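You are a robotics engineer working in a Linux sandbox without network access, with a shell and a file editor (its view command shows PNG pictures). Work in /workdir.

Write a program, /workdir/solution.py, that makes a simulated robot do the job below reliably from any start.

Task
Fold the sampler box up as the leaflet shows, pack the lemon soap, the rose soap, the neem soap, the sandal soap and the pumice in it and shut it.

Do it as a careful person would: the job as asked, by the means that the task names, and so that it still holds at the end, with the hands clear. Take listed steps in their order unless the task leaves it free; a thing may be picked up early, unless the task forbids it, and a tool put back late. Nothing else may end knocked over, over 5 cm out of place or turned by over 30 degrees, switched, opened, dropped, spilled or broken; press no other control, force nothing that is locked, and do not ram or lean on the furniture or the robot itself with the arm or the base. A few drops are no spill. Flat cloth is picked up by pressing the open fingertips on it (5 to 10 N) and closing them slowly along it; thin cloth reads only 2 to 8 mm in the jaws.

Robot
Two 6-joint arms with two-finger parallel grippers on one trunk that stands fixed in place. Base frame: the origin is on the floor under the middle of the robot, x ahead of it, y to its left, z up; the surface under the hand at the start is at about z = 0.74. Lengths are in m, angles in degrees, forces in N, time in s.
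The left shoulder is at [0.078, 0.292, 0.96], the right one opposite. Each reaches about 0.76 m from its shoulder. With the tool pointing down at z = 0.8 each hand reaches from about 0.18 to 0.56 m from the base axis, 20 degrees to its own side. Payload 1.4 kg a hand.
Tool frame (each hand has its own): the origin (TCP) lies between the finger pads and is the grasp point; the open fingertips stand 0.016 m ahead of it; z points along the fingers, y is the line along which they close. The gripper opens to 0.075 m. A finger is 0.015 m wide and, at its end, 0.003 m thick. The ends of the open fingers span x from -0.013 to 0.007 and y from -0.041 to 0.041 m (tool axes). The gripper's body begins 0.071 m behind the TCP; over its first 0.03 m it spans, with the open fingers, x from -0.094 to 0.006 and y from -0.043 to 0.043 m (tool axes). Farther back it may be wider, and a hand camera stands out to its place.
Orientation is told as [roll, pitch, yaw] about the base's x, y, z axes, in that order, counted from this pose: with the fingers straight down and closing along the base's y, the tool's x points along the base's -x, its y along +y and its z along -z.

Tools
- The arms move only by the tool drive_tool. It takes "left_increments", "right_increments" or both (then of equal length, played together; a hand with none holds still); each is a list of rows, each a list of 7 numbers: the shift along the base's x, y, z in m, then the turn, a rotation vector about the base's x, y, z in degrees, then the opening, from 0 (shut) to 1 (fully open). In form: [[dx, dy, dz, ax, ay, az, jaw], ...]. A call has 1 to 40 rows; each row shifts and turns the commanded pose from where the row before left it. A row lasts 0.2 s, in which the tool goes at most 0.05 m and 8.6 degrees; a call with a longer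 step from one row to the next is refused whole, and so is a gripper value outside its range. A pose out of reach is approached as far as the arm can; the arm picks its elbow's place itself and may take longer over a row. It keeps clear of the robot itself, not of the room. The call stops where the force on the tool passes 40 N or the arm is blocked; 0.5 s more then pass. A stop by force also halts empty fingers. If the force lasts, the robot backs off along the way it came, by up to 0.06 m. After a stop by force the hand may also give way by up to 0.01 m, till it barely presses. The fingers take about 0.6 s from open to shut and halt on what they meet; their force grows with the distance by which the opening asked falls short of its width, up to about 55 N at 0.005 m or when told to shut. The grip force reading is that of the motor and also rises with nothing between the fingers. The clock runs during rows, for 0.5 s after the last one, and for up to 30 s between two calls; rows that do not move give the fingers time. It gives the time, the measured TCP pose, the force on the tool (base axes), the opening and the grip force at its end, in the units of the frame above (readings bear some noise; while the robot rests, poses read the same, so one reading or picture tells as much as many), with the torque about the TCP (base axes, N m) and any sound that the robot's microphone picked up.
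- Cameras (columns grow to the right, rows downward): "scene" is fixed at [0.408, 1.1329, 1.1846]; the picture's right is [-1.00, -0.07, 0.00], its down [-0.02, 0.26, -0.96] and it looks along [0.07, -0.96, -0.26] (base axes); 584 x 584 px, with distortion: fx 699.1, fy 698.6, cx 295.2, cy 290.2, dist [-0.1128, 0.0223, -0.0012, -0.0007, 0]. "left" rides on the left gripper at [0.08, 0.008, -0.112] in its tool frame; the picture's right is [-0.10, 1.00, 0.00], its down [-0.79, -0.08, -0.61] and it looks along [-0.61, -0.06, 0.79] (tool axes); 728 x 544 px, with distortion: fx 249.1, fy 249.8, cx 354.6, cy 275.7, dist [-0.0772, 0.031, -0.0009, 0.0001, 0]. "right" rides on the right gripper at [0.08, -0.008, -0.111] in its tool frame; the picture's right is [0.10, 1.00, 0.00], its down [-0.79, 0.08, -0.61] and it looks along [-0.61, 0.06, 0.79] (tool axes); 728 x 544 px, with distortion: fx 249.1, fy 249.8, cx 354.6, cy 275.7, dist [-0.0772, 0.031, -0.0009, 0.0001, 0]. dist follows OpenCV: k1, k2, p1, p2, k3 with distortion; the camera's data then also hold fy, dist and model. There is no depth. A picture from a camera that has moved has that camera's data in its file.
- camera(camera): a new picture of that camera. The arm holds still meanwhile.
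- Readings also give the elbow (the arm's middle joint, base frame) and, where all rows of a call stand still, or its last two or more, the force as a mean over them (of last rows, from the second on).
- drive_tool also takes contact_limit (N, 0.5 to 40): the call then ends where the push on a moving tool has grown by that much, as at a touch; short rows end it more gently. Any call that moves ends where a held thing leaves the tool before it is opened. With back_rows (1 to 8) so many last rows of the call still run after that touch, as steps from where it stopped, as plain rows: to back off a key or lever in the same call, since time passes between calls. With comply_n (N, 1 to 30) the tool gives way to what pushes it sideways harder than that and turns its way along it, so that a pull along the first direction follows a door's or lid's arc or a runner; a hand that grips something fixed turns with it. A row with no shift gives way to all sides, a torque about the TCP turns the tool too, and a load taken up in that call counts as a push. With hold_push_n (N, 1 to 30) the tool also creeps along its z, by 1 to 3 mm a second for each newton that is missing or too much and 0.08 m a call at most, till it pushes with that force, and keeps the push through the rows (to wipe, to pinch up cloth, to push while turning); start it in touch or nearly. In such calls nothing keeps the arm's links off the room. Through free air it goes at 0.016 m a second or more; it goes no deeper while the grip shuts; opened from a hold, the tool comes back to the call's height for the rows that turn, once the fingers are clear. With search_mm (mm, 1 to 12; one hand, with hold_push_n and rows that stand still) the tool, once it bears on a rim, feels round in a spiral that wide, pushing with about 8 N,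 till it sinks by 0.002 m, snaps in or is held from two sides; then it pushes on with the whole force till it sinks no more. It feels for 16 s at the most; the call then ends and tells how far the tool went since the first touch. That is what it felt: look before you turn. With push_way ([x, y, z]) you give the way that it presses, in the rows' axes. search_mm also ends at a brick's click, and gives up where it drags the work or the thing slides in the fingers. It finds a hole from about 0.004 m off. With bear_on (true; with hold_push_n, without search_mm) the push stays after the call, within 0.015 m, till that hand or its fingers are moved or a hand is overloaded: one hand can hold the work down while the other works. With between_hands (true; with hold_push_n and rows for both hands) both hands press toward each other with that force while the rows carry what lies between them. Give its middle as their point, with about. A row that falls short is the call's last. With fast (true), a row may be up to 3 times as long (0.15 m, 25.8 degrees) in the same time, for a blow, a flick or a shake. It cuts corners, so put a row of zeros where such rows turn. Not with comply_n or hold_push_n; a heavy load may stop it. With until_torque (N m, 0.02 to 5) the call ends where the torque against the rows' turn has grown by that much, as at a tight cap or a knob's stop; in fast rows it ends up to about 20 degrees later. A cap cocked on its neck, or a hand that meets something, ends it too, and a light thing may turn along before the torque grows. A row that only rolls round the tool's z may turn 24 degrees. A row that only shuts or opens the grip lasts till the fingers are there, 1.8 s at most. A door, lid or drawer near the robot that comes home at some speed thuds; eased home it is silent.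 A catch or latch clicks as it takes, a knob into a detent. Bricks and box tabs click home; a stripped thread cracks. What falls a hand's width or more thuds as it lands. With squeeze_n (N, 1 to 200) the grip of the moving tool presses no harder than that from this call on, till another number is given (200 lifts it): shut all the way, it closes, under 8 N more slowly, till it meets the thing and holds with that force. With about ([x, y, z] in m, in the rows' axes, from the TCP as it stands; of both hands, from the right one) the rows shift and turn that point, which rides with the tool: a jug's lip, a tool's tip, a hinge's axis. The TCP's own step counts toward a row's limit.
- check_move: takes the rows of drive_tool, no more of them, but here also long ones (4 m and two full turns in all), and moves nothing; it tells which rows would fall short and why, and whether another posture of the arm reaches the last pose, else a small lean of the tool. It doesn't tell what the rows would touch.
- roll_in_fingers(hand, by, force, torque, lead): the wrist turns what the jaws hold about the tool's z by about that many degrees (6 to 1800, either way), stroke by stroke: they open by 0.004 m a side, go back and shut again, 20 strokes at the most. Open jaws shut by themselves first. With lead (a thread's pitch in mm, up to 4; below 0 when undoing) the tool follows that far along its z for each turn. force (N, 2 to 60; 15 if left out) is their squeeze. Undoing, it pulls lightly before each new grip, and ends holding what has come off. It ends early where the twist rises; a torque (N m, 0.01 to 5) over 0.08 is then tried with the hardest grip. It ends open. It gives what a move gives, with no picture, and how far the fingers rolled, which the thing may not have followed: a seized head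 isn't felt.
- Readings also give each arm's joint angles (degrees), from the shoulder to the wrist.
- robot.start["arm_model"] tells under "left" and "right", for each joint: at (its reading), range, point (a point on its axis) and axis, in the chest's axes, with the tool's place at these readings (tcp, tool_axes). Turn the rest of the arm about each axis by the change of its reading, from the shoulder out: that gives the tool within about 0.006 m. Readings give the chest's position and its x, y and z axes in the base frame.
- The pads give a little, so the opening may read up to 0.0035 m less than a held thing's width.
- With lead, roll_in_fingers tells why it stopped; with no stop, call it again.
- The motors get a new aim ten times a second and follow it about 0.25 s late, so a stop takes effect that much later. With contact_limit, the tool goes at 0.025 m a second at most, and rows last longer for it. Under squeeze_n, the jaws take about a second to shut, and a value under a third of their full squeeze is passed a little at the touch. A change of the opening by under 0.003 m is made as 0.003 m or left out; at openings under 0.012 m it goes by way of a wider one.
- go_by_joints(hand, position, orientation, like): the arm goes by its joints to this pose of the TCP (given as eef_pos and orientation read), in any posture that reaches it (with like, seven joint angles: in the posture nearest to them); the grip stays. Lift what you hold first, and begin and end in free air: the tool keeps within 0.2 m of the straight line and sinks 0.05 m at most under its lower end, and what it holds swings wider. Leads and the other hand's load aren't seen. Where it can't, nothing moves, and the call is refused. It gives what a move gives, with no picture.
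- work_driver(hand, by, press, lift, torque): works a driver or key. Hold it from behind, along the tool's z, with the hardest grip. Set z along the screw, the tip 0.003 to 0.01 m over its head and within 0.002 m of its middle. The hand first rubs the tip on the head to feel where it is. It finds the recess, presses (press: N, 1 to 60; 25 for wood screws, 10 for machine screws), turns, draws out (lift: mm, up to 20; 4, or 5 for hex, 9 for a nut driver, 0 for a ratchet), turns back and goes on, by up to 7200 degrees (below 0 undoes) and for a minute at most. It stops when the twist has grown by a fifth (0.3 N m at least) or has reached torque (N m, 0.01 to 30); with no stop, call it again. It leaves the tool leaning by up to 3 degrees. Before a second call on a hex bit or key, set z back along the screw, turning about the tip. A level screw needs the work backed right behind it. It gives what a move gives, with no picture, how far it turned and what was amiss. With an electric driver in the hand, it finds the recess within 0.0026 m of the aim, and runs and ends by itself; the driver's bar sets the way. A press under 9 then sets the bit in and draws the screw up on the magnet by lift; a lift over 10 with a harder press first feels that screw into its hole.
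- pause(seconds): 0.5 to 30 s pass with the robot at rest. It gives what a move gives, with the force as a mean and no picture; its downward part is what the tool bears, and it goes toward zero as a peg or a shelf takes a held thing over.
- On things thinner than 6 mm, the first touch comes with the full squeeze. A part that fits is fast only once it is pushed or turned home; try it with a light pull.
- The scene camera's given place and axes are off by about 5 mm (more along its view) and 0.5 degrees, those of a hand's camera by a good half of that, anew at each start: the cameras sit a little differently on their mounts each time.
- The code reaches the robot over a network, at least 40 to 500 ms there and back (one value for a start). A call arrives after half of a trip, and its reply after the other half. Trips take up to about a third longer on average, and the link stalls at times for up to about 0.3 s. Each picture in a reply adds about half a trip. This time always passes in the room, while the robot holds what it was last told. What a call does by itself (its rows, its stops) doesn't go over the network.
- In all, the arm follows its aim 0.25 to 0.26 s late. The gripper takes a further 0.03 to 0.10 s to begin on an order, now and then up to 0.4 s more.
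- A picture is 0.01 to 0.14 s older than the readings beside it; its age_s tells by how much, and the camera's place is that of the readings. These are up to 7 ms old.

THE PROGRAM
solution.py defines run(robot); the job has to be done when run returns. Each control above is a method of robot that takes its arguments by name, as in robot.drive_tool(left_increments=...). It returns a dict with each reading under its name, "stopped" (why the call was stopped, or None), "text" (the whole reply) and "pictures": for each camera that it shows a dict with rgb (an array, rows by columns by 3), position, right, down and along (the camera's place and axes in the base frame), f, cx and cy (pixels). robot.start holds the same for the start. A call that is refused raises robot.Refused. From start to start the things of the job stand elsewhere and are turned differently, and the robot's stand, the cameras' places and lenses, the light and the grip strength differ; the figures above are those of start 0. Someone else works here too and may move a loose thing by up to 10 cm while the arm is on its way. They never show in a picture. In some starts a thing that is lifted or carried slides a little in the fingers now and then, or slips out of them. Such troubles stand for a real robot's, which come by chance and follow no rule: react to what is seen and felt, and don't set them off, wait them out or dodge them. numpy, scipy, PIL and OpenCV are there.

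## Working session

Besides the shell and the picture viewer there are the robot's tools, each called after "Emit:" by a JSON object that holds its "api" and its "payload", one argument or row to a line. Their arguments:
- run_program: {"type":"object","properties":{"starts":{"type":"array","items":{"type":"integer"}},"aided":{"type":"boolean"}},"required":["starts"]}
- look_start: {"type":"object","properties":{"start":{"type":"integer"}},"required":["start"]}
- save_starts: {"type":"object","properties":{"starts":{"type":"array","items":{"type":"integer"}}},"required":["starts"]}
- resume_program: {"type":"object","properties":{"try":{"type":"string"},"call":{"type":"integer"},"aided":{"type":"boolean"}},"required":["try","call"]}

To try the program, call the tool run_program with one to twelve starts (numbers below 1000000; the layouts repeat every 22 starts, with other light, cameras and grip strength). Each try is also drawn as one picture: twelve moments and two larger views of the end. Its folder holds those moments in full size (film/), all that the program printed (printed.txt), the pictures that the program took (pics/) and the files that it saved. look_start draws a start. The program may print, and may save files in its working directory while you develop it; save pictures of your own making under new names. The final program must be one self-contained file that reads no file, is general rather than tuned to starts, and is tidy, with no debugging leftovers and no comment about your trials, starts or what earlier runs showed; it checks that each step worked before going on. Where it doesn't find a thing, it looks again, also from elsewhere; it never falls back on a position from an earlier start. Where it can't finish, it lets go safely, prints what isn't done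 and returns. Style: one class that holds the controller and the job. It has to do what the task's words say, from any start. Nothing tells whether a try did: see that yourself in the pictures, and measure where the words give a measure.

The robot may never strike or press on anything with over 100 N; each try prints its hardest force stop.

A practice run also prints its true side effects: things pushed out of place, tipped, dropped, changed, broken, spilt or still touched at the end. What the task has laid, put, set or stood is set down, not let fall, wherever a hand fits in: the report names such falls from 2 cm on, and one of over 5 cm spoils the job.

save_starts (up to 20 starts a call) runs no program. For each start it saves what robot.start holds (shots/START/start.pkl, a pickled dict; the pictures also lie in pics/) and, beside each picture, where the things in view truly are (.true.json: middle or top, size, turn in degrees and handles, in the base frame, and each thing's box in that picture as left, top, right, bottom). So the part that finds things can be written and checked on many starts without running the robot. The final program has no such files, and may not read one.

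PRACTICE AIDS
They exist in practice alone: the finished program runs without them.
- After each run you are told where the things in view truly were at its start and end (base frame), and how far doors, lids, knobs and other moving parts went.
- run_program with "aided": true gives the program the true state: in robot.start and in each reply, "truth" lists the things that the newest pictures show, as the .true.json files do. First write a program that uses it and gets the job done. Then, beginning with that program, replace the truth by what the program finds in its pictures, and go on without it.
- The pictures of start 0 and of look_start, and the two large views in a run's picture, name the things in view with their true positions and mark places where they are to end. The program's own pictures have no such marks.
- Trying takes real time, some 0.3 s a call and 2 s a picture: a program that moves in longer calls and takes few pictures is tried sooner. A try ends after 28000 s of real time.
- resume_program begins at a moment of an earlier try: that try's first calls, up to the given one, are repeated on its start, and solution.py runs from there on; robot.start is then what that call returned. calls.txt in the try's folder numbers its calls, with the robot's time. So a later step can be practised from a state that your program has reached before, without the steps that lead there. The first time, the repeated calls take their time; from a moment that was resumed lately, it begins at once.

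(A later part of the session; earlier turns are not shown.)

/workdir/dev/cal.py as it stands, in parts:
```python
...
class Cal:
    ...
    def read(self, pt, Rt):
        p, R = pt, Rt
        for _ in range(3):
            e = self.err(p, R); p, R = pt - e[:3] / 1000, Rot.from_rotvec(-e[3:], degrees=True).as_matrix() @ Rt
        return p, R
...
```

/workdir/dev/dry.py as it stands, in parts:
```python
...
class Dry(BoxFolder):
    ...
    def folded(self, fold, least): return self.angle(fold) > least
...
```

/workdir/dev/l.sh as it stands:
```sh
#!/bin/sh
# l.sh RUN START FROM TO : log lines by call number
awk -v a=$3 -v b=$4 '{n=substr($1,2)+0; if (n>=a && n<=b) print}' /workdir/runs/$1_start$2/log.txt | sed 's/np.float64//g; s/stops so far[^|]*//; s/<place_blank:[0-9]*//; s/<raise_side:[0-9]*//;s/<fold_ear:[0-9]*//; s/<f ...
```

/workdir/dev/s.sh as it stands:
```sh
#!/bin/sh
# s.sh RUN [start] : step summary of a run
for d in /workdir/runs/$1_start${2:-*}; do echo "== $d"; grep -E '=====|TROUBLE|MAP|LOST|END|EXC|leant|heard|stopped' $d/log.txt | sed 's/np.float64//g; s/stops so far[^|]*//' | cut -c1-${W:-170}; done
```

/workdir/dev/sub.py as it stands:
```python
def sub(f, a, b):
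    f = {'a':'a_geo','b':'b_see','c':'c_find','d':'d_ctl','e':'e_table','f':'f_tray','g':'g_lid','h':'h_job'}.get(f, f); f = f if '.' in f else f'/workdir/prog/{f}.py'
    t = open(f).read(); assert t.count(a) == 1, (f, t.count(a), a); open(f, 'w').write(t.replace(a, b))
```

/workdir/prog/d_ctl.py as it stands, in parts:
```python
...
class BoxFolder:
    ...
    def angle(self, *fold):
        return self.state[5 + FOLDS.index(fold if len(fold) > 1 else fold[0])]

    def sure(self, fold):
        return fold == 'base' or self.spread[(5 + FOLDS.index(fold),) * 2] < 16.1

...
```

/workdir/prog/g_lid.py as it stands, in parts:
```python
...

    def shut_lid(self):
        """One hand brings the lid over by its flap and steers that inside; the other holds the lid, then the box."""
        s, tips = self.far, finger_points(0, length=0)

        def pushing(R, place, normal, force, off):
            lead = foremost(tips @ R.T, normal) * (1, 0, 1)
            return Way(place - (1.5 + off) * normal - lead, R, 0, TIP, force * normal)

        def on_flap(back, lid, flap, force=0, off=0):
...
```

Emit:
{"api": "run_program", "payload": {
  "starts": [11,3,14,2],
  "aided": true
}}

```text
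start 11: the program ran to its end; ended at 1065 s after 548 calls; force stops 0; side effects: none; picture: runs/090_start11/film.png
truly, at the start (base frame, m): sampler box middle [0.367, -0.115, 0.741], turned 95.0 degrees; lemon soap middle [0.282, 0.071, 0.749], turned -44.0 degrees; sampler box inside top [0.366, -0.115, 0.743], turned 95.0 degrees; rose soap middle [0.293, -0.31, 0.749], turned 9.0 degrees; neem soap middle [0.266, 0.172, 0.749], turned 139.0 degrees; sandal soap middle [0.22, -0.306, 0.749], turned 170.0 degrees; pumice middle [0.379, 0.141, 0.749], turned -151.0 degrees; sampler box right back ear middle [0.269, -0.017, 0.741], turned to 0.0 degrees (shut 90.0, open 0.0); sampler box right side middle [0.358, -0.009, 0.741], turned to -0.0 degrees (shut 90.0, open 0.0); sampler box right lid wing middle [0.183, -0.036, 0.741], turned to 0.0 degrees (shut 90.0, open 0.0); sampler box left back ear middle [0.288, -0.228, 0.741], turned to 0.0 degrees (shut 90.0, open 0.0); sampler box back wall middle [0.278, -0.123, 0.741], turned to -0.0 degrees (shut 90.0, open 0.0); sampler box left side middle [0.377, -0.221, 0.741], turned to -0.0 degrees (shut 90.0, open 0.0); sampler box left lid wing middle [0.2, -0.226, 0.741], turned to 0.0 degrees (shut 90.0, open 0.0); sampler box right front ear middle [0.448, -0.001, 0.741], turned to -0.0 degrees (shut 90.0, open 0.0); sampler box lid middle [0.195, -0.131, 0.741], turned to -0.0 degrees (shut 90.0, open 0.0)
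truly, at the end (base frame, m): sampler box middle [0.356, -0.066, 0.741], turned -92.0 degrees; lemon soap middle [0.333, -0.095, 0.752], turned 88.0 degrees; sampler box inside top [0.358, -0.066, 0.743], turned -92.0 degrees; rose soap middle [0.299, -0.377, 0.749], turned 3.0 degrees; neem soap middle [0.266, 0.172, 0.749], turned 139.0 degrees; sandal soap middle [0.384, -0.022, 0.752], turned 178.0 degrees; pumice middle [0.334, -0.034, 0.752], turned -92.0 degrees; red tray middle [0.302, -0.53, 0.754], turned -90.0 degrees; sampler box right side middle [0.353, -0.147, 0.766], turned to 90.7 degrees (shut 90.0, open 0.0); bristle head middle [0.465, -0.475, 0.758], turned -90.0 degrees; sampler box left side middle [0.36, 0.015, 0.766], turned to 91.4 degrees (shut 90.0, open 0.0); sampler box right back ear middle [0.415, -0.122, 0.766], turned to 90.2 degrees (shut 90.0, open 0.0); drain grid middle [0.535, -0.395, 0.748], turned -90.0 degrees; sampler box right lid wing middle [0.487, -0.144, 0.827], turned to 102.8 degrees (shut 90.0, open 0.0); sampler box wall top middle [0.295, -0.063, 0.791], turned to 80.1 degrees (shut 90.0, open 0.0); sampler box left back ear middle [0.419, -0.015, 0.765], turned to 91.3 degrees (shut 90.0, open 0.0)
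truly, parts that move: sampler box right back ear turns from 90 (shut) to 0 (open) degrees: 0 at the start, -59.2 to 153.6 on the way, 90.2 at the end; sampler box right side turns from 90 (shut) to 0 (open) degrees: -0 at the start, -0 to 154.8 on the way, 90.7 at the end; sampler box right lid wing turns from 90 (shut) to 0 (open) degrees: 0 at the start, -0.4 to 172 on the way, 102.8 at the end; sampler box left back ear turns from 90 (shut) to 0 (open) degrees: 0 at the start, -57.7 to 155.4 on the way, 91.3 at the end; sampler box back wall turns from 90 (shut) to 0 (open) degrees: -0 at the start, -0.8 to 87.1 on the way, 34.1 at the end; sampler box left side turns from 90 (shut) to 0 (open) degrees: -0 at the start, -0 to 155.6 on the way, 91.4 at the end; sampler box left lid wing turns from 90 (shut) to 0 (open) degrees: 0 at the start, 0 to 172 on the way, 102.7 at the end; sampler box right front ear turns from 90 (shut) to 0 (open) degrees: -0 at the start, -59.3 to 151.2 on the way, 89.6 at the end
Trouble while trying to pack the soaps and the pumice: the rose soap has been moved
Trouble while trying to pack the soaps and the pumice: a hand could not reach its place
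Trouble while trying to pack the soaps and the pumice: a hand could not reach its place
Trouble while trying to pack the soaps and the pumice: a hand could not reach its place
Trouble while trying to pack the soaps and the pumice: a hand could not reach its place
Trouble while trying to pack the soaps and the pumice: a hand could not reach its place
Trouble while trying to pack the soaps and the pumice: a hand could not reach its place
Trouble while trying to pack the soaps and the pumice: a hand could not reach its place
Trouble while trying to pack the soaps and the pumice: a hand could not reach its place
Trouble while trying to pack the soaps and the pumice: a hand could not reach its place
Trouble while trying to pack the soaps and the pumice: a hand could not reach its place
Trouble while trying to pack the soaps and the pumice: a hand could not reach its place
Trouble while trying to pack the soaps and the pumice: a hand could not reach its place
Trouble while trying to pack the soaps and the pumice: a hand could not reach its place
Trouble while trying to pack the soaps and the pumice: a hand could not reach its place
Trouble while trying to pack the soaps and the pumice: a hand could not reach its place
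Trouble while trying to pack the soaps and the pumice: a hand could not reach its place
Not done: I could not pack the soaps and the pumice, nor what comes after that.

start 3: the program ran to its end; ended at 993 s after 503 calls; force stops 0; side effects: none; picture: runs/090_start3/film.png
truly, at the start (base frame, m): sampler box middle [0.401, -0.044, 0.741], turned -90.0 degrees; lemon soap middle [0.463, 0.152, 0.749], turned -16.0 degrees; sampler box inside top [0.403, -0.044, 0.743], turned -90.0 degrees; rose soap middle [0.42, -0.282, 0.749], turned 156.0 degrees; neem soap middle [0.366, 0.163, 0.749], turned -94.0 degrees; sandal soap middle [0.687, -0.238, 0.749], turned 126.0 degrees; pumice middle [0.628, 0.173, 0.749], turned -98.0 degrees; sampler box right front ear middle [0.311, -0.151, 0.741], turned to -0.0 degrees (shut 90.0, open 0.0); sampler box front wall middle [0.312, -0.045, 0.741], turned to -0.0 degrees (shut 90.0, open 0.0); sampler box wall top middle [0.284, -0.045, 0.741], turned to -0.0 degrees (shut 90.0, open 0.0); sampler box inner wall middle [0.257, -0.045, 0.741], turned to -0.0 degrees (shut 90.0, open 0.0); sampler box right side middle [0.402, -0.15, 0.741], turned to -0.0 degrees (shut 90.0, open 0.0); sampler box left front ear middle [0.31, 0.061, 0.741], turned to -0.0 degrees (shut 90.0, open 0.0); sampler box right back ear middle [0.49, -0.15, 0.741], turned to 0.0 degrees (shut 90.0, open 0.0); sampler box left side middle [0.401, 0.062, 0.741], turned to -0.0 degrees (shut 90.0, open 0.0); sampler box back wall middle [0.49, -0.044, 0.741], turned to -0.0 degrees (shut 90.0, open 0.0)
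truly, at the end (base frame, m): sampler box middle [0.373, -0.051, 0.741], turned -90.0 degrees; lemon soap middle [0.351, -0.083, 0.752], turned 89.0 degrees; sampler box inside top [0.374, -0.051, 0.743], turned -90.0 degrees; rose soap middle [0.4, -0.007, 0.752], turned 180.0 degrees; neem soap middle [0.349, -0.02, 0.752], turned -90.0 degrees; sandal soap middle [0.404, -0.095, 0.752], turned -1.0 degrees; pumice middle [0.401, -0.051, 0.752], turned 0.0 degrees; sampler box right back ear middle [0.434, -0.105, 0.765], turned to 89.4 degrees (shut 90.0, open 0.0); sampler box right side middle [0.372, -0.132, 0.766], turned to 91.1 degrees (shut 90.0, open 0.0); sampler box right lid wing middle [0.486, -0.125, 0.833], turned to 100.6 degrees (shut 90.0, open 0.0); sampler box wall top middle [0.311, -0.05, 0.791], turned to 85.2 degrees (shut 90.0, open 0.0); sampler box back wall middle [0.458, -0.051, 0.755], turned to 34.1 degrees (shut 90.0, open 0.0); sampler box inner wall middle [0.315, -0.05, 0.767], turned to 93.9 degrees (shut 90.0, open 0.0); sampler box lid middle [0.502, -0.052, 0.824], turned to 32.6 degrees (shut 90.0, open 0.0); sampler box front wall middle [0.308, -0.05, 0.766], turned to 89.4 degrees (shut 90.0, open 0.0); sampler box left back ear middle [0.435, 0.002, 0.765], turned to 88.6 degrees (shut 90.0, open 0.0)
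truly, parts that move: sampler box right front ear turns from 90 (shut) to 0 (open) degrees: -0 at the start, -57.9 to 150.4 on the way, 89.6 at the end; sampler box front wall turns from 90 (shut) to 0 (open) degrees: -0 at the start, -0.1 to 90.5 on the way, 89.4 at the end; sampler box wall top turns from 90 (shut) to 0 (open) degrees: -0 at the start, -0 to 98.2 on the way, 85.2 at the end; sampler box inner wall turns from 90 (shut) to 0 (open) degrees: -0 at the start, -0 to 103.8 on the way, 93.9 at the end; sampler box right side turns from 90 (shut) to 0 (open) degrees: -0 at the start, -0 to 154.5 on the way, 91.1 at the end; sampler box left front ear turns from 90 (shut) to 0 (open) degrees: -0 at the start, -40.8 to 149.2 on the way, 89.6 at the end; sampler box right back ear turns from 90 (shut) to 0 (open) degrees: 0 at the start, -57.9 to 154.2 on the way, 89.4 at the end; sampler box left side turns from 90 (shut) to 0 (open) degrees: -0 at the start, -0 to 149.8 on the way, 91.5 at the end
", line 1869, in achieve
    if done():
       ~~~~^^
  File "solution.py", line 1894, in <lambda>
    yield 'shut the lid', lambda: self.lid_down(165), self.shut_lid
                                  ^^^^^^^^^^^^^
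AttributeError: 'Dev' object has no attribute 'lid_down'. Did you mean: 'hold_down'?

start 14: the program ran to its end; ended at 1060 s after 517 calls; force stops 0; side effects: none; picture: runs/090_start14/film.png
truly, at the start (base frame, m): sampler box middle [0.453, -0.155, 0.741], turned -100.0 degrees; lemon soap middle [0.709, 0.011, 0.749], turned 147.0 degrees; sampler box inside top [0.454, -0.155, 0.743], turned -100.0 degrees; rose soap middle [0.427, -0.352, 0.749], turned 37.0 degrees; neem soap middle [0.569, 0.017, 0.749], turned -59.0 degrees; sandal soap middle [0.524, -0.386, 0.749], turned 147.0 degrees; pumice middle [0.384, 0.109, 0.749], turned 50.0 degrees; sampler box left front ear middle [0.382, -0.035, 0.741], turned to -0.0 degrees (shut 90.0, open 0.0); sampler box right front ear middle [0.345, -0.244, 0.741], turned to -0.0 degrees (shut 90.0, open 0.0); sampler box left side middle [0.471, -0.05, 0.741], turned to -0.0 degrees (shut 90.0, open 0.0); sampler box inner wall middle [0.31, -0.13, 0.741], turned to -0.0 degrees (shut 90.0, open 0.0); sampler box wall top middle [0.337, -0.135, 0.741], turned to -0.0 degrees (shut 90.0, open 0.0); sampler box front wall middle [0.365, -0.139, 0.741], turned to -0.0 degrees (shut 90.0, open 0.0); sampler box right side middle [0.435, -0.259, 0.741], turned to -0.0 degrees (shut 90.0, open 0.0); sampler box left back ear middle [0.558, -0.065, 0.741], turned to 0.0 degrees (shut 90.0, open 0.0); sampler box right back ear middle [0.522, -0.274, 0.741], turned to 0.0 degrees (shut 90.0, open 0.0)
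truly, at the end (base frame, m): sampler box middle [0.261, -0.077, 0.741], turned -54.0 degrees; lemon soap middle [0.71, 0.012, 0.749], turned 147.0 degrees; sampler box inside top [0.262, -0.076, 0.743], turned -54.0 degrees; rose soap middle [0.256, -0.026, 0.752], turned 37.0 degrees; neem soap middle [0.284, -0.062, 0.752], turned 36.0 degrees; sandal soap middle [0.262, -0.112, 0.752], turned -53.0 degrees; pumice middle [0.222, -0.067, 0.752], turned 126.0 degrees; sampler box left lid wing middle [0.354, 0.083, 0.779], turned to 100.3 degrees (shut 90.0, open 0.0); sampler box left back ear middle [0.28, 0.005, 0.766], turned to 84.0 degrees (shut 90.0, open 0.0); sampler box lid flap middle [0.45, 0.062, 0.794], turned to 58.2 degrees (shut 90.0, open 0.0); sampler box lid middle [0.399, 0.024, 0.761], turned to 8.2 degrees (shut 90.0, open 0.0); sampler box right front ear middle [0.242, -0.155, 0.766], turned to 89.6 degrees (shut 90.0, open 0.0); sampler box left side middle [0.212, -0.011, 0.766], turned to 89.1 degrees (shut 90.0, open 0.0); sampler box right side middle [0.309, -0.143, 0.766], turned to 91.0 degrees (shut 90.0, open 0.0); sampler box back wall middle [0.333, -0.024, 0.744], turned to 5.7 degrees (shut 90.0, open 0.0); red tray middle [0.402, -0.58, 0.754], turned -90.0 degrees
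truly, parts that move: sampler box left front ear turns from 90 (shut) to 0 (open) degrees: -0 at the start, -31.5 to 149.6 on the way, 89.6 at the end; sampler box right front ear turns from 90 (shut) to 0 (open) degrees: -0 at the start, -63.4 to 151.3 on the way, 89.6 at the end; sampler box left side turns from 90 (shut) to 0 (open) degrees: -0 at the start, -0 to 147.6 on the way, 89.1 at the end; sampler box inner wall turns from 90 (shut) to 0 (open) degrees: -0 at the start, -0.6 to 109.8 on the way, 95.3 at the end; sampler box wall top turns from 90 (shut) to 0 (open) degrees: -0 at the start, -0.8 to 98 on the way, 83.8 at the end; sampler box front wall turns from 90 (shut) to 0 (open) degrees: -0 at the start, -0.1 to 90.5 on the way, 89.4 at the end; sampler box right side turns from 90 (shut) to 0 (open) degrees: -0 at the start, -0 to 156.1 on the way, 91 at the end; sampler box left back ear turns from 90 (shut) to 0 (open) degrees: 0 at the start, -31.5 to 154.9 on the way, 84 at the end
Trouble while trying to make room: the neem soap has been moved
Trouble while trying to make room: the neem soap has been moved
Not done: I could not pack the soaps and the pumice, nor what comes after that.

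start 2: the program ran to its end; ended at 987 s after 549 calls; force stops 0; side effects: none; picture: runs/090_start2/film.png
truly, at the start (base frame, m): sampler box middle [0.464, -0.068, 0.741], turned 84.0 degrees; lemon soap middle [0.292, 0.175, 0.749], turned -82.0 degrees; sampler box inside top [0.462, -0.067, 0.743], turned 84.0 degrees; rose soap middle [0.388, -0.307, 0.749], turned 58.0 degrees; neem soap middle [0.218, 0.152, 0.749], turned 132.0 degrees; sandal soap middle [0.287, -0.242, 0.749], turned -108.0 degrees; pumice middle [0.385, 0.175, 0.749], turned 57.0 degrees; sampler box right lid wing middle [0.299, 0.047, 0.741], turned to 0.0 degrees (shut 90.0, open 0.0); sampler box right back ear middle [0.388, 0.048, 0.741], turned to 0.0 degrees (shut 90.0, open 0.0); sampler box lid middle [0.292, -0.048, 0.741], turned to -0.0 degrees (shut 90.0, open 0.0); sampler box back wall middle [0.375, -0.058, 0.741], turned to -0.0 degrees (shut 90.0, open 0.0); sampler box left lid wing middle [0.278, -0.143, 0.741], turned to 0.0 degrees (shut 90.0, open 0.0); sampler box right side middle [0.476, 0.038, 0.741], turned to -0.0 degrees (shut 90.0, open 0.0); sampler box lid flap middle [0.213, -0.04, 0.741], turned to 0.0 degrees (shut 90.0, open 0.0); sampler box left back ear middle [0.364, -0.163, 0.741], turned to 0.0 degrees (shut 90.0, open 0.0); sampler box left side middle [0.452, -0.173, 0.741], turned to -0.0 degrees (shut 90.0, open 0.0)
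truly, at the end (base frame, m): sampler box middle [0.343, -0.087, 0.741], turned -89.0 degrees; lemon soap middle [0.368, -0.045, 0.752], turned 0.0 degrees; rose soap middle [0.318, -0.118, 0.752], turned 91.0 degrees; neem soap middle [0.276, 0.156, 0.749], turned 131.0 degrees; sandal soap middle [0.37, -0.086, 0.752], turned -179.0 degrees; pumice middle [0.315, -0.057, 0.752], turned 90.0 degrees; red tray middle [0.302, -0.53, 0.754], turned -90.0 degrees; bristle head middle [0.465, -0.475, 0.758], turned -90.0 degrees; sampler box right side middle [0.344, -0.168, 0.766], turned to 90.2 degrees (shut 90.0, open 0.0); sampler box left side middle [0.343, -0.006, 0.766], turned to 91.5 degrees (shut 90.0, open 0.0); drain grid middle [0.535, -0.395, 0.748], turned -90.0 degrees; sampler box right back ear middle [0.406, -0.14, 0.766], turned to 88.7 degrees (shut 90.0, open 0.0); sampler box left back ear middle [0.404, -0.033, 0.765], turned to 90.3 degrees (shut 90.0, open 0.0); sampler box right lid wing middle [0.478, -0.159, 0.824], turned to 100.5 degrees (shut 90.0, open 0.0); sampler box wall top middle [0.282, -0.087, 0.791], turned to 81.0 degrees (shut 90.0, open 0.0); sampler box left lid wing middle [0.477, -0.011, 0.824], turned to 100.0 degrees (shut 90.0, open 0.0)
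truly, parts that move: sampler box right lid wing turns from 90 (shut) to 0 (open) degrees: 0 at the start, -0.1 to 172 on the way, 100.5 at the end; sampler box right back ear turns from 90 (shut) to 0 (open) degrees: 0 at the start, -57.1 to 154.8 on the way, 88.7 at the end; sampler box lid turns from 90 (shut) to 0 (open) degrees: -0 at the start, -0.1 to 49.4 on the way, 22.2 at the end; sampler box back wall turns from 90 (shut) to 0 (open) degrees: -0 at the start, -0.8 to 73.6 on the way, 27.9 at the end; sampler box left lid wing turns from 90 (shut) to 0 (open) degrees: 0 at the start, 0 to 172 on the way, 100 at the end; sampler box right side turns from 90 (shut) to 0 (open) degrees: -0 at the start, -0 to 155.2 on the way, 90.2 at the end; sampler box lid flap turns from 90 (shut) to 0 (open) degrees: 0 at the start, -0.8 to 100.7 on the way, 56.4 at the end; sampler box left back ear turns from 90 (shut) to 0 (open) degrees: 0 at the start, -57.1 to 154.4 on the way, 90.3 at the end
Trouble while trying to pack the soaps and the pumice: a hand could not reach its place
Trouble while trying to pack the soaps and the pumice: a hand could not reach its place
Trouble while trying to pack the soaps and the pumice: a hand could not reach its place
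Trouble while trying to pack the soaps and the pumice: a hand could not reach its place
Trouble while trying to pack the soaps and the pumice: a hand could not reach its place
Trouble while trying to pack the soaps and the pumice: a hand could not reach its place
Trouble while trying to pack the soaps and the pumice: a hand could not reach its place
Trouble while trying to pack the soaps and the pumice: a hand could not reach its place
Trouble while trying to pack the soaps and the pumice: a hand could not reach its place
Trouble while trying to pack the soaps and the pumice: a hand could not reach its place
Trouble while trying to pack the soaps and the pumice: a hand could not reach its place
Trouble while trying to pack the soaps and the pumice: a hand could not reach its place
Trouble while trying to pack the soaps and the pumice: a hand could not reach its place
Trouble while trying to pack the soaps and the pumice: a hand could not reach its place
Trouble while trying to pack the soaps and the pumice: a hand could not reach its place
Not done: I could not pack the soaps and the pumice, nor what comes after that.
```

```bash
cd /workdir; python3 - <<'E'
exec(open('dev/sub.py').read())
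sub('g',"    def shut_lid(self):","""    def lid_down(self, least):
        return self.sure('back') and self.folded('lid', least - self.angle('back'))

    def shut_lid(self):""")
E
W=150 dev/s.sh 090 | grep -v 'a hand could not\|find the box' | awk '!/pack the/ || c[$0]++<0 || 1' | grep -v 'pack the' | cut -c1-140
```

```text
== /workdir/runs/090_start11
#27 t35 MAP near 167 left 261 y -55.0 [358, 384, 376] ['lemon soap', 'rose soap', 'sandal soap', 'pumice'] 5
#27 t35 ===== make room [367,-115,-175 e+4,+9,+0.8]
#39 t57 ===== make room [367,-115,-175 e+4,+9,+0.8]
#51 t76 ===== make room [367,-115,-175 e+3,+9,+0.7]
#57 t86 ===== make room [367,-115,-175 e+3,+9,+0.8]
#68 t102 ===== make room [367,-115,-175 e+3,+9,+0.8]
#80 t121 ===== fold the left side up [367,-115,-175 e+3,+9,+0.8]
#158 t296 ===== fold the right side up [350,-70,-6 e+1,+7,+1.0] sl92 fl-33 bl-31
#181 t360 ===== fold a left ear in [350,-70,-6 e+3,+8,+0.7] sl92 fl-33 bl-31 sr92 fr-31 br-31
#212 t420 ===== fold a right ear in [358,-60,-1 e+3,+7,+0.6] sl92 fl-33 bl92 sr91 fr-31 br-31
#233 t464 ===== fold a left ear in [358,-61,-1 e+2,+8,+0.5] sl92 fl-33 bl92 sr91 fr-31 br91
#256 t510 ===== fold a right ear in [359,-60,-1 e+2,+7,+0.5] sl92 fl90 bl92 sr91 fr-31 br91
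#277 t556 ===== fold a right ear in [367,-72,4 e+1,+8,+0.4] sl92 fl90 bl92 sr91 fr64 br90
#298 t600 ===== crease the front wall [366,-71,3 e+1,+8,+0.8] sl92 fl90 bl92 sr90 fr88 br90
#311 t631 ===== lock the front wall [384,-61,0 e+2,+9,+0.8] F21(25) B2 sl92 fl89 bl92 sr91 fr88 br90
#340 t686 lock_front:27 l@-62,31,10 w9.2 F-0,0,8 [382,-60,-1] F90 T80 I100 sl91 fl90 bl92 sr90 fr90 br90 !heard: click, click
#345 t695 ===== fold the lid [382,-59,-2 e+2,+9,+1.3] B2~
#465 t933 TROUBLE RuntimeError('the rose soap has been moved')
#548 t1065 END [356,-66,-2 e+3,+8,+0.2] B34~(38) L16~(9) P58~ wl103~(109) wr103
== /workdir/runs/090_start14
#27 t34 MAP near 254 left 189 y -95.0 [(360.7088179831869), 398, 378] ['neem soap'] 5
#27 t34 ===== make room [453,-155,-10 e-8,-5,+0.3]
#30 t42 TROUBLE RuntimeError('the neem soap has been moved')
#35 t49 ===== make room [453,-155,-10 e-6,-7,+0.1]
#38 t54 TROUBLE RuntimeError('the neem soap has been moved')
#44 t63 ===== fold the left side up [453,-155,-10 e-7,-4,+0.3]
#80 t152 ===== fold the right side up [383,-96,1 e-6,-5,+0.5] sl87 fl-14 bl-14
#111 t230 ===== fold a left ear in [372,-94,1 e-6,-5,-0.1] sl87 fl-14 bl-14 sr92 fr-35 br-32
#131 t270 ===== fold a right ear in [372,-94,1 e-7,-4,-0.2] sl88 fl-14 bl92 sr92 fr-35 br-32
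#151 t312 ===== fold a left ear in [373,-94,1 e-7,-5,-0.1] sl88 fl-14 bl92 sr91 fr-35 br92
#171 t352 ===== fold a left ear in [378,-96,1 e-7,-4,-0.4] sl88 fl52 bl91 sr91 fr-34 br92
#200 t407 ===== fold a right ear in [367,-90,0 e-6,-4,+0.6] sl88 fl88 bl91 sr90 fr-34 br92
#220 t449 ===== crease the front wall [367,-90,0 e-6,-3,+0.2] sl88 fl88 bl91 sr92 fr89 br92
#233 t482 ===== lock the front wall [402,-89,0 e-3,-2,+0.6] F20 sl88 fl88 bl91 sr91 fr88 br92
#263 t538 lock_front:27 l@-62,35,13 w9.4 F-1,1,8 [403,-91,-1] F90 T84 I96 sl89 fl90 bl91 sr90 fr90 br92 !heard: click, click
#268 t548 ===== fold the lid [403,-91,-1 e-4,-3,+0.5]
#517 t1060 END [261,-77,36 e+107,-18,-38.4] B6(42) L8(-19) P58 wl100 wr95~(102)
== /workdir/runs/090_start2
#27 t31 MAP near 163 left 254 y -75.0 [358, 384, 368] ['rose soap', 'sandal soap', 'pumice'] 5
#27 t31 ===== make room [464,-68,174 e-1,+4,-0.3]
#38 t48 ===== make room [464,-68,174 e-2,+3,-0.3]
#49 t64 ===== make room [464,-68,174 e-2,+4,-0.3]
#61 t84 ===== fold the left side up [464,-68,174 e-2,+4,-0.3]
#139 t246 ===== fold the right side up [364,-72,6 e-1,+2,+0.1] sl92 fl-32 bl-31
#170 t322 ===== fold a left ear in [363,-78,1 e-2,+3,-0.1] sl90 fl-32 bl-31 sr92 fr-33 br-31
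#190 t360 ===== fold a right ear in [363,-78,1 e-1,+2,+0.3] sl91 fl-32 bl91 sr92 fr-33 br-31
#213 t406 ===== fold a left ear in [363,-78,1 e-1,+3,+0.1] sl91 fl-32 bl91 sr91 fr-32 br91
#234 t448 ===== fold a left ear in [367,-71,-2 e-2,+1,+0.4] sl91 fl54 bl91 sr91 fr-32 br91
#255 t488 ===== fold a right ear in [367,-71,-1 e-2,+2,-0.4] sl92 fl90 bl91 sr91 fr-32 br91
#279 t534 ===== crease the front wall [368,-72,-1 e-1,+2,+0.2] sl92 fl90 bl91 sr92 fr88 br91
#293 t565 ===== lock the front wall [386,-77,0 e-1,+2,+0.5] F21(25) B3 sl92 fl89 bl91 sr90 fr87 br91
#324 t618 lock_front:27 l@-60,33,13 w9.1 F-1,0,7 [386,-75,0] F90 T81 I99 sl92 fl90 bl91 sr90 fr90 br87 !heard: click, click
#329 t627 ===== fold the lid [385,-74,0 e-1,+2,+0.1] B2~ P0~(7)
#470 t880 pick:4<pack_next:16 r@5,172,86 w74.9 F-2,-4,-0 [343,-87,1] B28 L22 wl100 !right hand out of reach, approached as far as the arm ca
#549 t987 END [343,-87,1 e+0,+2,-0.6] B28~ L22~ P56~ wl100~ wr100~
== /workdir/runs/090_start3
#27 t33 MAP near 258 left 238 y -55.0 [(365.3764214871057), 398, 378] [] 5
#27 t33 ===== fold the left side up [401,-44,0 e-5,-7,+0.3]
#72 t140 ===== fold the right side up [384,-48,0 e-5,-6,-0.2] sl88 fl-19 bl-19
#103 t218 ===== fold a left ear in [371,-49,1 e-4,-5,-0.3] sl88 fl-19 bl-19 sr91 fr-30 br-30
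#132 t274 ===== fold a right ear in [372,-49,0 e-4,-6,+0.1] sl89 fl-19 bl89 sr91 fr-30 br-30
#153 t319 ===== fold a left ear in [372,-48,0 e-5,-5,+0.4] sl89 fl-19 bl89 sr91 fr-30 br90
#177 t366 ===== fold a right ear in [374,-47,0 e-4,-6,-0.1] sl89 fl88(92) bl89 sr91 fr-30 br90
#198 t412 ===== fold a right ear in [381,-59,5 e-5,-4,-0.2] sl89 fl88 bl89 sr92 fr59 br90
#227 t467 ===== crease the front wall [369,-50,0 e-5,-5,+0.3] sl89 fl88 bl89 sr92 fr89 br90
#240 t497 ===== lock the front wall [402,-50,0 e-3,-5,+0.1] F21 sl89 fl87(91) bl89 sr90 fr88 br90
#270 t551 lock_front:27 l@-62,31,13 w9.2 F0,-0,7 [401,-52,0] F90 T85 I95 sl89 fl90 bl89 sr90 fr90 br85 !heard: click, click
#275 t561 ===== fold the lid [401,-52,0 e-2,-4,+0.4]
#363 t733 ===== fold the lid [366,-54,3 e-3,-5,+0.0] B42 L14 P58~(55) wl81~ wr101
#378 t759 unpinch:3<take_lid:23 l@-41,83,102 w32.3 F0,-0,-1 [377,-46,-1 t29] L15 P56 wl83 wr101 !the left forearm leant on something, up to 
#503 t992 EXC Traceback (most recent call last):
#503 t992 END [373,-51,0 e-1,-5,-0.3] B34 L33 P58~ wl102~ wr101
```

```bash
cd /workdir && for s in 11 2; do echo "-- $s"; awk '/===== pack/{p=1} p' runs/090_start$s/log.txt | grep 'SPOT\|TROUBLE\|=====\|!' | cut -c1-250 | head -19; done
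```

```text
-- 11
#422 t860 ===== pack the soaps and the pumice [356,-66,-2 e+2,+8,+0.3] B41 L16~ P58~ wl103~ wr103
#425 t865 pick:5<pack_next:16 SPOT pumice box 42/42 m0.85 [433. 192.] 0 h18 true [434. 181.   9.] -1  [356,-66,-2 e+2,+8,+0.3] B41 L16 P58~ wl103 wr103~
#436 t883 put:15<pack_next:17 SPOT pumice box 185/192 m0.84 [336. -26.] 89 h18 true [334. -34.  12.] 88 (-27, 31, True) [356,-66,-2 e+2,+8,+0.3] B41 L16 P58~ wl103 wr103~
#436 t883 ===== pack the soaps and the pumice [356,-66,-2 e+2,+8,+0.3] B41 L16 P58~ wl103 wr103~
#438 t888 pick:5<pack_next:16 SPOT lemon soap box 85/94 m0.79 [344. 220.] -1 h18 true [346. 210.   9.] -1  [356,-66,-2 e+2,+8,+0.3] B41~ L16~ P58~ wl103 wr103
#449 t905 put:15<pack_next:17 SPOT lemon soap box 200/208 m0.84 [336. -88.] 88 h18 true [333. -95.  12.] 88 (-27, -31, True) [356,-66,-2 e+3,+8,+0.3] B41 L16 P58~ wl103~ wr103
#449 t905 ===== pack the soaps and the pumice [356,-66,-2 e+3,+8,+0.3] B41 L16 P58~ wl103~ wr103
#452 t913 pick:5<pack_next:16 SPOT sandal soap box 174/191 m0.82 [ 376. -357.] -0 h18 true [ 370. -364.    9.] 0  [356,-66,-2 e+3,+8,+0.3] B41~ L16~ P58~ wl103~ wr103
#463 t928 put:15<pack_next:17 SPOT sandal soap box 175/207 m0.78 [387. -14.] -2 h18 true [384. -22.  12.] -2 (25, 43, False) [356,-66,-2 e+3,+8,+0.3] B34(40) L16~ P58~ wl103 wr103~(124)
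#463 t928 ===== pack the soaps and the pumice [356,-66,-2 e+3,+8,+0.3] B34(40) L16~ P58~ wl103 wr103~(124)
#465 t933 pick:5<pack_next:16 SPOT rose soap box 76/87 m0.92 [ 303. -370.] 4 h18 true [ 299. -377.    9.] 3  [356,-66,-2 e+3,+8,+0.3] B34~(40) L16~ P58~ wl103~ wr103~(124)
#465 t933 TROUBLE RuntimeError('the rose soap has been moved')
#467 t936 ===== pack the soaps and the pumice [356,-66,-2 e+2,+8,+0.3] B34(39) L16~ P58~ wl103~ wr103~(124)
#468 t939 pick:4<pack_next:16 r@-44,179,82 w75.0 F-1,-2,0 [356,-66,-2] B34 wl103 !right hand out of reach, approached as far as the arm can: row 8 (row 8: the arm would meet the other arm; short by 0.032 m and 6.0 degrees)
#468 t939 TROUBLE RuntimeError('a hand could not reach its place')
#472 t944 ===== pack the soaps and the pumice [356,-66,-2 e+2,+9,+0.2] B34(39) L16~(8) P58~ wl103~ wr103~(123)
#473 t947 pick:4<pack_next:16 r@-45,175,81 w75.0 F-0,-1,-0 [356,-66,-2] B34 wl103 !right hand out of reach, approached as far as the arm can: row 8 (row 8: the arm would meet the other arm; short by 0.032 m and 6.0 degrees)
#473 t947 TROUBLE RuntimeError('a hand could not reach its place')
#477 t952 ===== pack the soaps and the pumice [356,-66,-2 e+2,+8,+0.3] B34(39) L16~(8) P58~ wl103~ wr103~
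-- 2
#406 t774 ===== pack the soaps and the pumice [343,-87,1 e-0,+2,-0.6] B34 L24~ P56~ wl100~ wr100
#410 t780 pick:5<pack_next:16 SPOT pumice box 52/52 m0.86 [383. 212.] 2 h18 true [383. 208.   9.] 1  [343,-87,1 e-0,+2,-0.6] B34~ L24~ P56~ wl100 wr100~
#421 t796 put:15<pack_next:17 SPOT pumice box 175/183 m0.85 [316. -55.] -89 h18 true [315. -57.  12.] -90 (-27, 31, True) [343,-87,1 e+0,+2,-0.6] B34 L24~ P56~ wl100 wr100~
#421 t796 ===== pack the soaps and the pumice [343,-87,1 e+0,+2,-0.6] B34 L24~ P56~ wl100 wr100~
#423 t800 pick:5<pack_next:16 SPOT lemon soap box 102/103 m0.84 [291. 179.] -81 h18 true [292. 175.   9.] -82  [343,-87,1 e+0,+2,-0.6] B34~ L24~ P56~ wl100 wr100~
#434 t816 put:15<pack_next:17 SPOT lemon soap box 211/219 m0.82 [370. -43.] 0 h18 true [368. -45.  12.] 0 (25, 43, False) [343,-87,1 e+0,+2,-0.6] B28(32) L24~ P56~ wl100 wr100~
#434 t816 ===== pack the soaps and the pumice [343,-87,1 e+0,+2,-0.6] B28(32) L24~ P56~ wl100 wr100~
#437 t822 pick:5<pack_next:16 SPOT sandal soap box 41/110 m0.86 [ 281. -323.] 89 h18 true [ 282. -323.    9.] -90  [343,-87,1 e+0,+2,-0.6] B28~(32) L24~ P56~ wl100~ wr100~
#448 t840 put:15<pack_next:17 SPOT sandal soap box 175/175 m0.79 [371. -84.] 0 h18 true [370. -86.  12.] 1 (25, 0, False) [343,-87,1 e+0,+2,-0.5] B28(24) L24~ P56~ wl100~ wr100~
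#448 t840 ===== pack the soaps and the pumice [343,-87,1 e+0,+2,-0.5] B28(24) L24~ P56~ wl100~ wr100~
#450 t844 pick:5<pack_next:16 SPOT rose soap box 0/0 m0.93 [ 402. -347.] 1 h18 true [ 402. -348.    9.] 0  [343,-87,1 e+0,+2,-0.5] B28~(24) L24~ P56~ wl100~ wr100
#461 t860 put:15<pack_next:17 SPOT rose soap box 220/222 m0.80 [ 319. -118.] -90 h18 true [ 318. -118.   12.] -89 (-27, -31, True) [343,-87,1 e+0,+2,-0.5] B28(25) L24~ P56~ wl100~ wr100(104)
#461 t860 ===== pack the soaps and the pumice [343,-87,1 e+0,+2,-0.5] B28(25) L24~ P56~ wl100~ wr100(104)
#464 t867 slide_soap:13<shift_soap:5 SPOT neem soap box 0/0 m0.87 [215. 156.] -48 h18 true [218. 152.   9.] -48  [343,-87,1 e+0,+2,-0.5] B28~(25) L24~ P56~ wl100~ wr100~(104)
#468 t873 slide_soap:21<shift_soap:5 SPOT neem soap box 23/23 m0.87 [274. 160.] -48 h18 true [276. 156.   9.] -49  [343,-87,1 e+0,+2,-0.5] B28~(25) L24~ P56~ wl100 wr100~(104)
#468 t873 ===== pack the soaps and the pumice [343,-87,1 e+0,+2,-0.5] B28~(25) L24~ P56~ wl100 wr100~(104)
#470 t880 pick:4<pack_next:16 r@5,172,86 w74.9 F-2,-4,-0 [343,-87,1] B28 L22 wl100 !right hand out of reach, approached as far as the arm can: row 17 (row 17: the arm would meet the other arm; short by 0.013 m and 1.0 degrees) | the right forearm lea
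#470 t880 TROUBLE RuntimeError('a hand could not reach its place')
#471 t881 unpinch:3<let_go:10 r@5,172,86 w74.9 F-0,-2,-0 [343,-87,1] B28 L22 wl100 !right hand out of reach, approached as far as the arm can: row 3 (row 3: the arm would meet the other arm; short by 0.028 m and 1.0 degrees)
```

```bash
cd /workdir && sed -n '28,48p' runs/090_start14/log.txt | grep 'SPOT\|LOOK\|TROUB' | cut -c1-170; awk '/===== pack/{p=1} p' runs/090_start14/log.txt | grep 'SPOT\|TROUBLE\|!\|slide' | cut -c1-190 | head -34
```

```text
#30 t42 pick:5<shift_soap:9 SPOT neem soap box 172/172 m0.87 [594.  60.] -54 h18 true [607.  66.   9.] -59  [453,-155,-10 e-8,-5,+0.3]
#30 t42 TROUBLE RuntimeError('the neem soap has been moved')
#35 t49 inspect:5 LOOK right ok 273/280 s2 0.1s [453,-155,-10 e-6,-7,+0.1]
#38 t54 pick:5<shift_soap:9 SPOT neem soap box 140/141 m0.86 [615.  87.] -53 h18 true [626.  89.   9.] -57  [453,-155,-10 e-7,-6,+0.0]
#38 t54 TROUBLE RuntimeError('the neem soap has been moved')
#349 t708 pick:5<pack_next:16 SPOT pumice box 156/163 m0.91 [378. 107.] 50 h18 true [384. 109.   9.] 50  [372,-91,-2 e-5,-4,-0.5] B43 L14 P58~ wl100 wr101~
#360 t723 put:15<pack_next:17 SPOT pumice box 199/215 m0.86 [342. -65.] 87 h18 true [345. -62.  12.] 87 (-27, 31, True) [372,-91,-2 e-4,-4,-0.5] B43 L14 P58~ wl100 wr101~
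#363 t735 pick:5<pack_next:16 SPOT sandal soap box 0/0 m0.85 [ 522. -389.] -35 h18 true [ 524. -386.    9.] -33  [372,-91,-2 e-4,-4,-0.5] B43~ L14~ P58~ wl100~ wr101
#374 t753 put:15<pack_next:17 SPOT sandal soap box 207/223 m0.78 [ 348. -123.] 89 h18 true [ 350. -118.   12.] 89 (-27, -31, True) [372,-91,-2 e-4,-4,-0.4] B43 L14 P58~ wl100~ wr101
#376 t757 pick:5<pack_next:16 SPOT rose soap box 178/193 m0.91 [ 423. -358.] 37 h18 true [ 427. -352.    9.] 37  [372,-91,-2 e-4,-4,-0.4] B43~ L14~ P58~ wl100~ wr101
#387 t772 put:15<pack_next:17 SPOT rose soap box 211/238 m0.82 [398. -52.] -2 h18 true [399. -47.  12.] -2 (25, 43, False) [372,-90,-3 e-4,-5,+0.6] B33(42) L14~(-20) P58~ wl100 wr101~
#390 t782 pick:5<pack_next:16 SPOT neem soap box 75/119 m0.87 [620.  88.] -57 h18 true [626.  89.   9.] -57  [372,-90,-3 e-4,-5,+0.6] B33(42) L12(-20) P58 wl100 wr101~
#401 t798 put:15<pack_next:17 SPOT neem soap box 62/128 m0.72 [398. -98.] -4 h18 true [399. -93.  12.] -3 (25, 0, False) [372,-90,-3 e-4,-5,+0.6] B33(42) L12~(-19) P58~ wl100~ wr101~
#402 t805 park:4<slide_soap:11 l@-99,281,131 w74.5 F2,0,-0 [372,-90,-3] wr101 
#403 t808 slide_soap:12<shift_soap:5 r@278,86,69 w74.5 F-2,-1,1 [384,-53,39] B6 L9 P58 wl100 wr106 
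#404 t808 slide_soap:13<shift_soap:5 SPOT lemon soap box 0/64 m0.93 [708.  11.] -32 h18 true [709.  11.   9.] -33  [384,-53,39 e-16,-42,-41.4] B6(42) L9(-19) P58 wl100 wr106(102)
#405 t810 slide_soap:17<shift_soap:5 r@342,123,32 w0.0 F-2,-3,2 [386,-52,40] B2 L7 P47 wl100 wr100 
#406 t816 slide_soap:18<shift_soap:5 r@282,52,16 w0.0 F-1,-0,-1 [306,-68,28] L4 P45 wl100 wr95 
#407 t817 slide_soap:20<shift_soap:5 r@234,27,66 w74.9 F3,1,-0 [274,-71,24] B9 L9 P46 wl100 wr95 
#408 t817 slide_soap:21<shift_soap:5 SPOT lemon soap box 2/78 m0.93 [708.  13.] -32 h18 true [709.  11.   9.] -33  [274,-71,24 e+94,-24,-26.4] B9(42) L9(-19) P46(58) wl100 wr95(102)
#409 t820 slide_soap:12<shift_soap:5 r@284,99,64 w75.1 F-0,-0,0 [281,-71,29] B6 L8 P46 wl100 wr95 
#410 t820 slide_soap:13<shift_soap:5 SPOT lemon soap box 0/12 m0.95 [708.  13.] -32 h18 true [709.  11.   9.] -33  [281,-71,29 e+87,-24,-31.4] B6(42) L8(-19) P46(58) wl100 wr95(102)
#411 t822 slide_soap:17<shift_soap:5 r@339,128,35 w0.0 F-1,-2,1 [281,-71,29] B6 L8 P46 wl100 wr95 
#412 t827 slide_soap:18<shift_soap:5 r@281,58,18 w0.0 F-1,-1,-0 [281,-71,29] B6 L8 P46 wl100 wr95 
#413 t828 slide_soap:20<shift_soap:5 r@226,30,60 w74.7 F1,2,-1 [281,-71,29] B6 L8 P46 wl100 wr95 
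#414 t828 slide_soap:21<shift_soap:5 SPOT lemon soap box 2/67 m0.95 [712.  15.] -33 h18 true [710.  12.   9.] -33  [281,-71,29 e+87,-24,-31.4] B6(42) L8(-19) P46(58) wl100 wr95(102)
#415 t833 park:4<slide_soap:11 r@-79,-281,130 w74.7 F-0,-1,1 [281,-71,29] B6 L8 P46 wl100 
#416 t834 park:4<slide_soap:11 r@-83,-281,135 w74.7 F-1,0,0 [281,-71,29] B6 L8 P46 wl100 
#417 t837 slide_soap:12<shift_soap:5 l@281,143,66 w74.5 F1,0,0 [281,-71,29] L8 P46 wl100 wr95 
#418 t837 slide_soap:13<shift_soap:5 SPOT lemon soap box 0/39 m0.88 [705.   8.] -36 h18 true [710.  12.   9.] -33  [281,-71,29 e+87,-24,-31.4] B6~(42) L8(-19) P46(58) wl100 wr95(102)
#419 t839 slide_soap:17<shift_soap:5 l@334,110,38 w0.0 F-2,2,1 [281,-71,29] L8 P46 wr95 
#420 t844 slide_soap:18<shift_soap:5 l@249,143,22 w0.0 F2,-0,-1 [274,-72,33] B7 L8 P53 wl100 wr95 
#421 t846 slide_soap:20<shift_soap:5 l@193,166,62 w74.5 F2,-0,-1 [266,-75,35] B6 L8 P57 wl100 wr95 
#422 t846 slide_soap:21<shift_soap:5 SPOT lemon soap box 2/71 m0.89 [705.   9.] -35 h18 true [710.  11.   9.] -33  [266,-75,35 e+102,-20,-37.4] B6(42) L8(-19) P57 wl100 wr95(102)
#423 t849 park:4<slide_soap:11 l@-99,277,130 w74.7 F1,-0,-0 [266,-75,35] B6 L8 P57 wl100 
#424 t853 slide_soap:12<shift_soap:5 r@282,98,75 w74.7 F-1,-1,0 [266,-75,35] B6 L8 P57 wl100 wr95 
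#425 t854 slide_soap:12<shift_soap:5 r@284,91,69 w74.7 F-2,-1,1 [266,-75,35] B6 L8 P57 wl100 wr95 
#426 t854 slide_soap:13<shift_soap:5 SPOT lemon soap box 3/30 m0.93 [709.  10.] -34 h18 true [710.  11.   9.] -33  [266,-75,35 e+102,-20,-37.4] B6(42) L8(-19) P57 wl100 wr95(102)
#427 t856 slide_soap:17<shift_soap:5 r@339,116,32 w0.0 F-4,-3,0 [266,-75,35] B6 L8 P57 wl100 wr95 
```

```bash
cd /workdir && W=150 X='park\|inspect:4\|hold\|approach:2' dev/l.sh 090 3 290 365 | grep -v 'LOOK' | sed -n '8,62p'
```

```text
#299 fold_wing:7<repeat:3 r@82,-88,108 w45.1 F3,0,0 [373,-56,1 t1] B67 L23 
#300 pinch:1<fold_wing:8 r@83,-88,108 w2.1 F0,-1,0 [372,-55,0 t1] B67 L23 
#301 fold_wing:9<repeat:3 r@73,-76,109 w2.1 F2,-3,1 [372,-54,-1 t1] B67 L24 wr103 
#302 fold_wing:10<repeat:3 [372,-54,-1 t1] B67 L24 wr103 
#303 fold_wing:11<repeat:3 r@74,-84,109 w2.1 F1,1,0 [372,-54,-1 t1] B67 L24 wr60 
#304 fold_wing:12<repeat:3 r@40,-148,107 w30.0 F-1,0,0 [372,-55,1 t1] B67 L23 wr58 
#307 fold_wing:28<repeat:3 r@86,-100,105 w55.0 F0,-0,-1 [372,-55,1 t1] B67 L23 wr60 
#308 fold_wing:29<repeat:3 r@76,-47,104 w35.5 F2,-2,-0 [376,-53,2] B65 L25 wr126 
#309 fold_wing:31<repeat:3 r@77,-48,104 w34.4 F1,-0,0 [376,-54,2] B66 L24 wr127 
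#310 fold_wing:32<repeat:3 [376,-54,2] B66 L24 wr128 
#311 fold_wing:34<repeat:3 r@76,-64,105 w44.3 F-1,-0,0 [376,-54,2] B66 L24 wr77 
#312 fold_wing:35<repeat:3 r@79,-82,105 w50.4 F-0,1,-0 [375,-54,2] B66 L24 wr71 
#313 fold_wing:36<repeat:3 r@81,-141,105 w55.4 F-1,1,0 [375,-54,2] B66 L24 wr71 
#317 fold_wing:28<repeat:3 r@86,-101,104 w55.4 F1,-1,0 [375,-54,2] B66 L24 wr71 
#318 fold_wing:29<repeat:3 r@75,-47,104 w35.7 F0,-2,-1 [376,-53,2] B65 L24 wr133 
#319 fold_wing:31<repeat:3 r@79,-48,105 w6.1 F2,-1,-1 [372,-53,0] B66 L24 wr172 
#320 fold_wing:32<repeat:3 [372,-53,0] B66 L24 wr172 
#321 fold_wing:34<repeat:3 r@79,-64,105 w45.1 F-1,-1,0 [374,-54,1] B66 L24 wr123 
#322 fold_wing:35<repeat:3 r@79,-83,105 w51.2 F2,0,-0 [374,-54,1] B66 L24 wr101 
#323 fold_wing:36<repeat:3 r@81,-141,106 w55.2 F-2,0,1 [374,-54,1] B66 L24 wr101 
#328 hand_over:4 r@80,-48,178 w40.1 F1,-0,0 [374,-54,1] B66 L24 wr101 
#329 pinch:1<hand_over:5 r@84,-48,180 w2.1 F2,-0,1 [372,-54,1] B66 L24 P2 wr101 
#330 hand_over:6 l@83,143,97 w30.0 F3,-0,-1 [371,-54,1] B66 L23 P2 wr101 
#333 fold_wing:7<repeat:3 l@83,90,107 w45.1 F0,0,-0 [370,-54,1] B66 L23 P2 wr101 
#334 pinch:1<fold_wing:8 l@83,90,106 w2.1 F-1,0,1 [367,-54,1] B67 L22 P2 wr101 
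#335 fold_wing:9<repeat:3 l@74,80,108 w2.1 F-2,5,0 [363,-56,1] B66 L23 wl106 wr101 
#336 fold_wing:10<repeat:3 [363,-56,1] B66 L23 wl106 wr101 
#337 fold_wing:11<repeat:3 l@75,84,107 w2.1 F2,0,1 [363,-56,1] B65 L24 wl63 wr101 
#338 fold_wing:12<repeat:3 l@43,149,106 w30.0 F-0,0,0 [362,-55,1] B65 L23 P2 wl60 wr101 
#341 fold_wing:28<repeat:3 l@91,100,105 w55.0 F-1,1,0 [361,-55,1] B65 L23 P2 wl62 wr101 
#342 fold_wing:29<repeat:3 l@79,45,104 w36.3 F-2,2,1 [364,-56,1] B64 L24 P4 wl134 wr101 
#343 fold_wing:31<repeat:3 l@82,46,104 w7.3 F-2,1,0 [361,-55,2] B66 L22 P2 wl172 wr101 
#344 fold_wing:32<repeat:3 [360,-55,2] B66 L22 P2 wl172 wr101 
#345 fold_wing:34<repeat:3 l@79,61,103 w45.4 F-3,0,-1 [368,-53,1] B66 L22 P3 wl118 wr101 
#346 fold_wing:35<repeat:3 l@78,79,103 w48.5 F-1,-0,-1 [370,-53,1] B66 L22 P3 wl91 wr101 
#347 fold_wing:36<repeat:3 l@85,139,103 w55.4 F0,-1,-0 [367,-54,1] B66 L22 P3 wl81 wr101 
#349 fold_flap:10 l@65,133,88 w55.4 F1,0,-1 [367,-54,1] B66 L22 P3 wl81 wr101 
#350 fold_flap:11 l@64,53,78 w55.4 F-2,0,-0 [367,-54,1] B66 L22 P3 wl81 wr101 
#351 fold_flap:14 l@93,53,73 w55.4 F-2,0,0 r@147,-47,139 w2.1 F-1,-2,2 [368,-56,4] B41 L19 P103 wl81 wr101 
#352 fold_flap:16 [368,-56,4] B41 L19 P103 wl81 wr101 
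#353 fold_flap:17 l@94,53,72 w55.4 F-0,1,0 r@153,-47,147 w2.1 F-1,-0,-0 [366,-54,3] B42 L16 P67 wl81 wr101 
#354 fold_flap:18 r@133,-97,173 w30.0 F-0,0,-0 [366,-54,3] B42 L14 P58 wl81 wr101 
#355 fold_flap:19 l@110,133,88 w55.4 F-3,0,1 [366,-54,3] B42 L14 P58 wl81 wr101 
#363 ===== fold the lid [366,-54,3 e-3,-5,+0.0] B42 L14 P58~(55) wl81~ wr101
```

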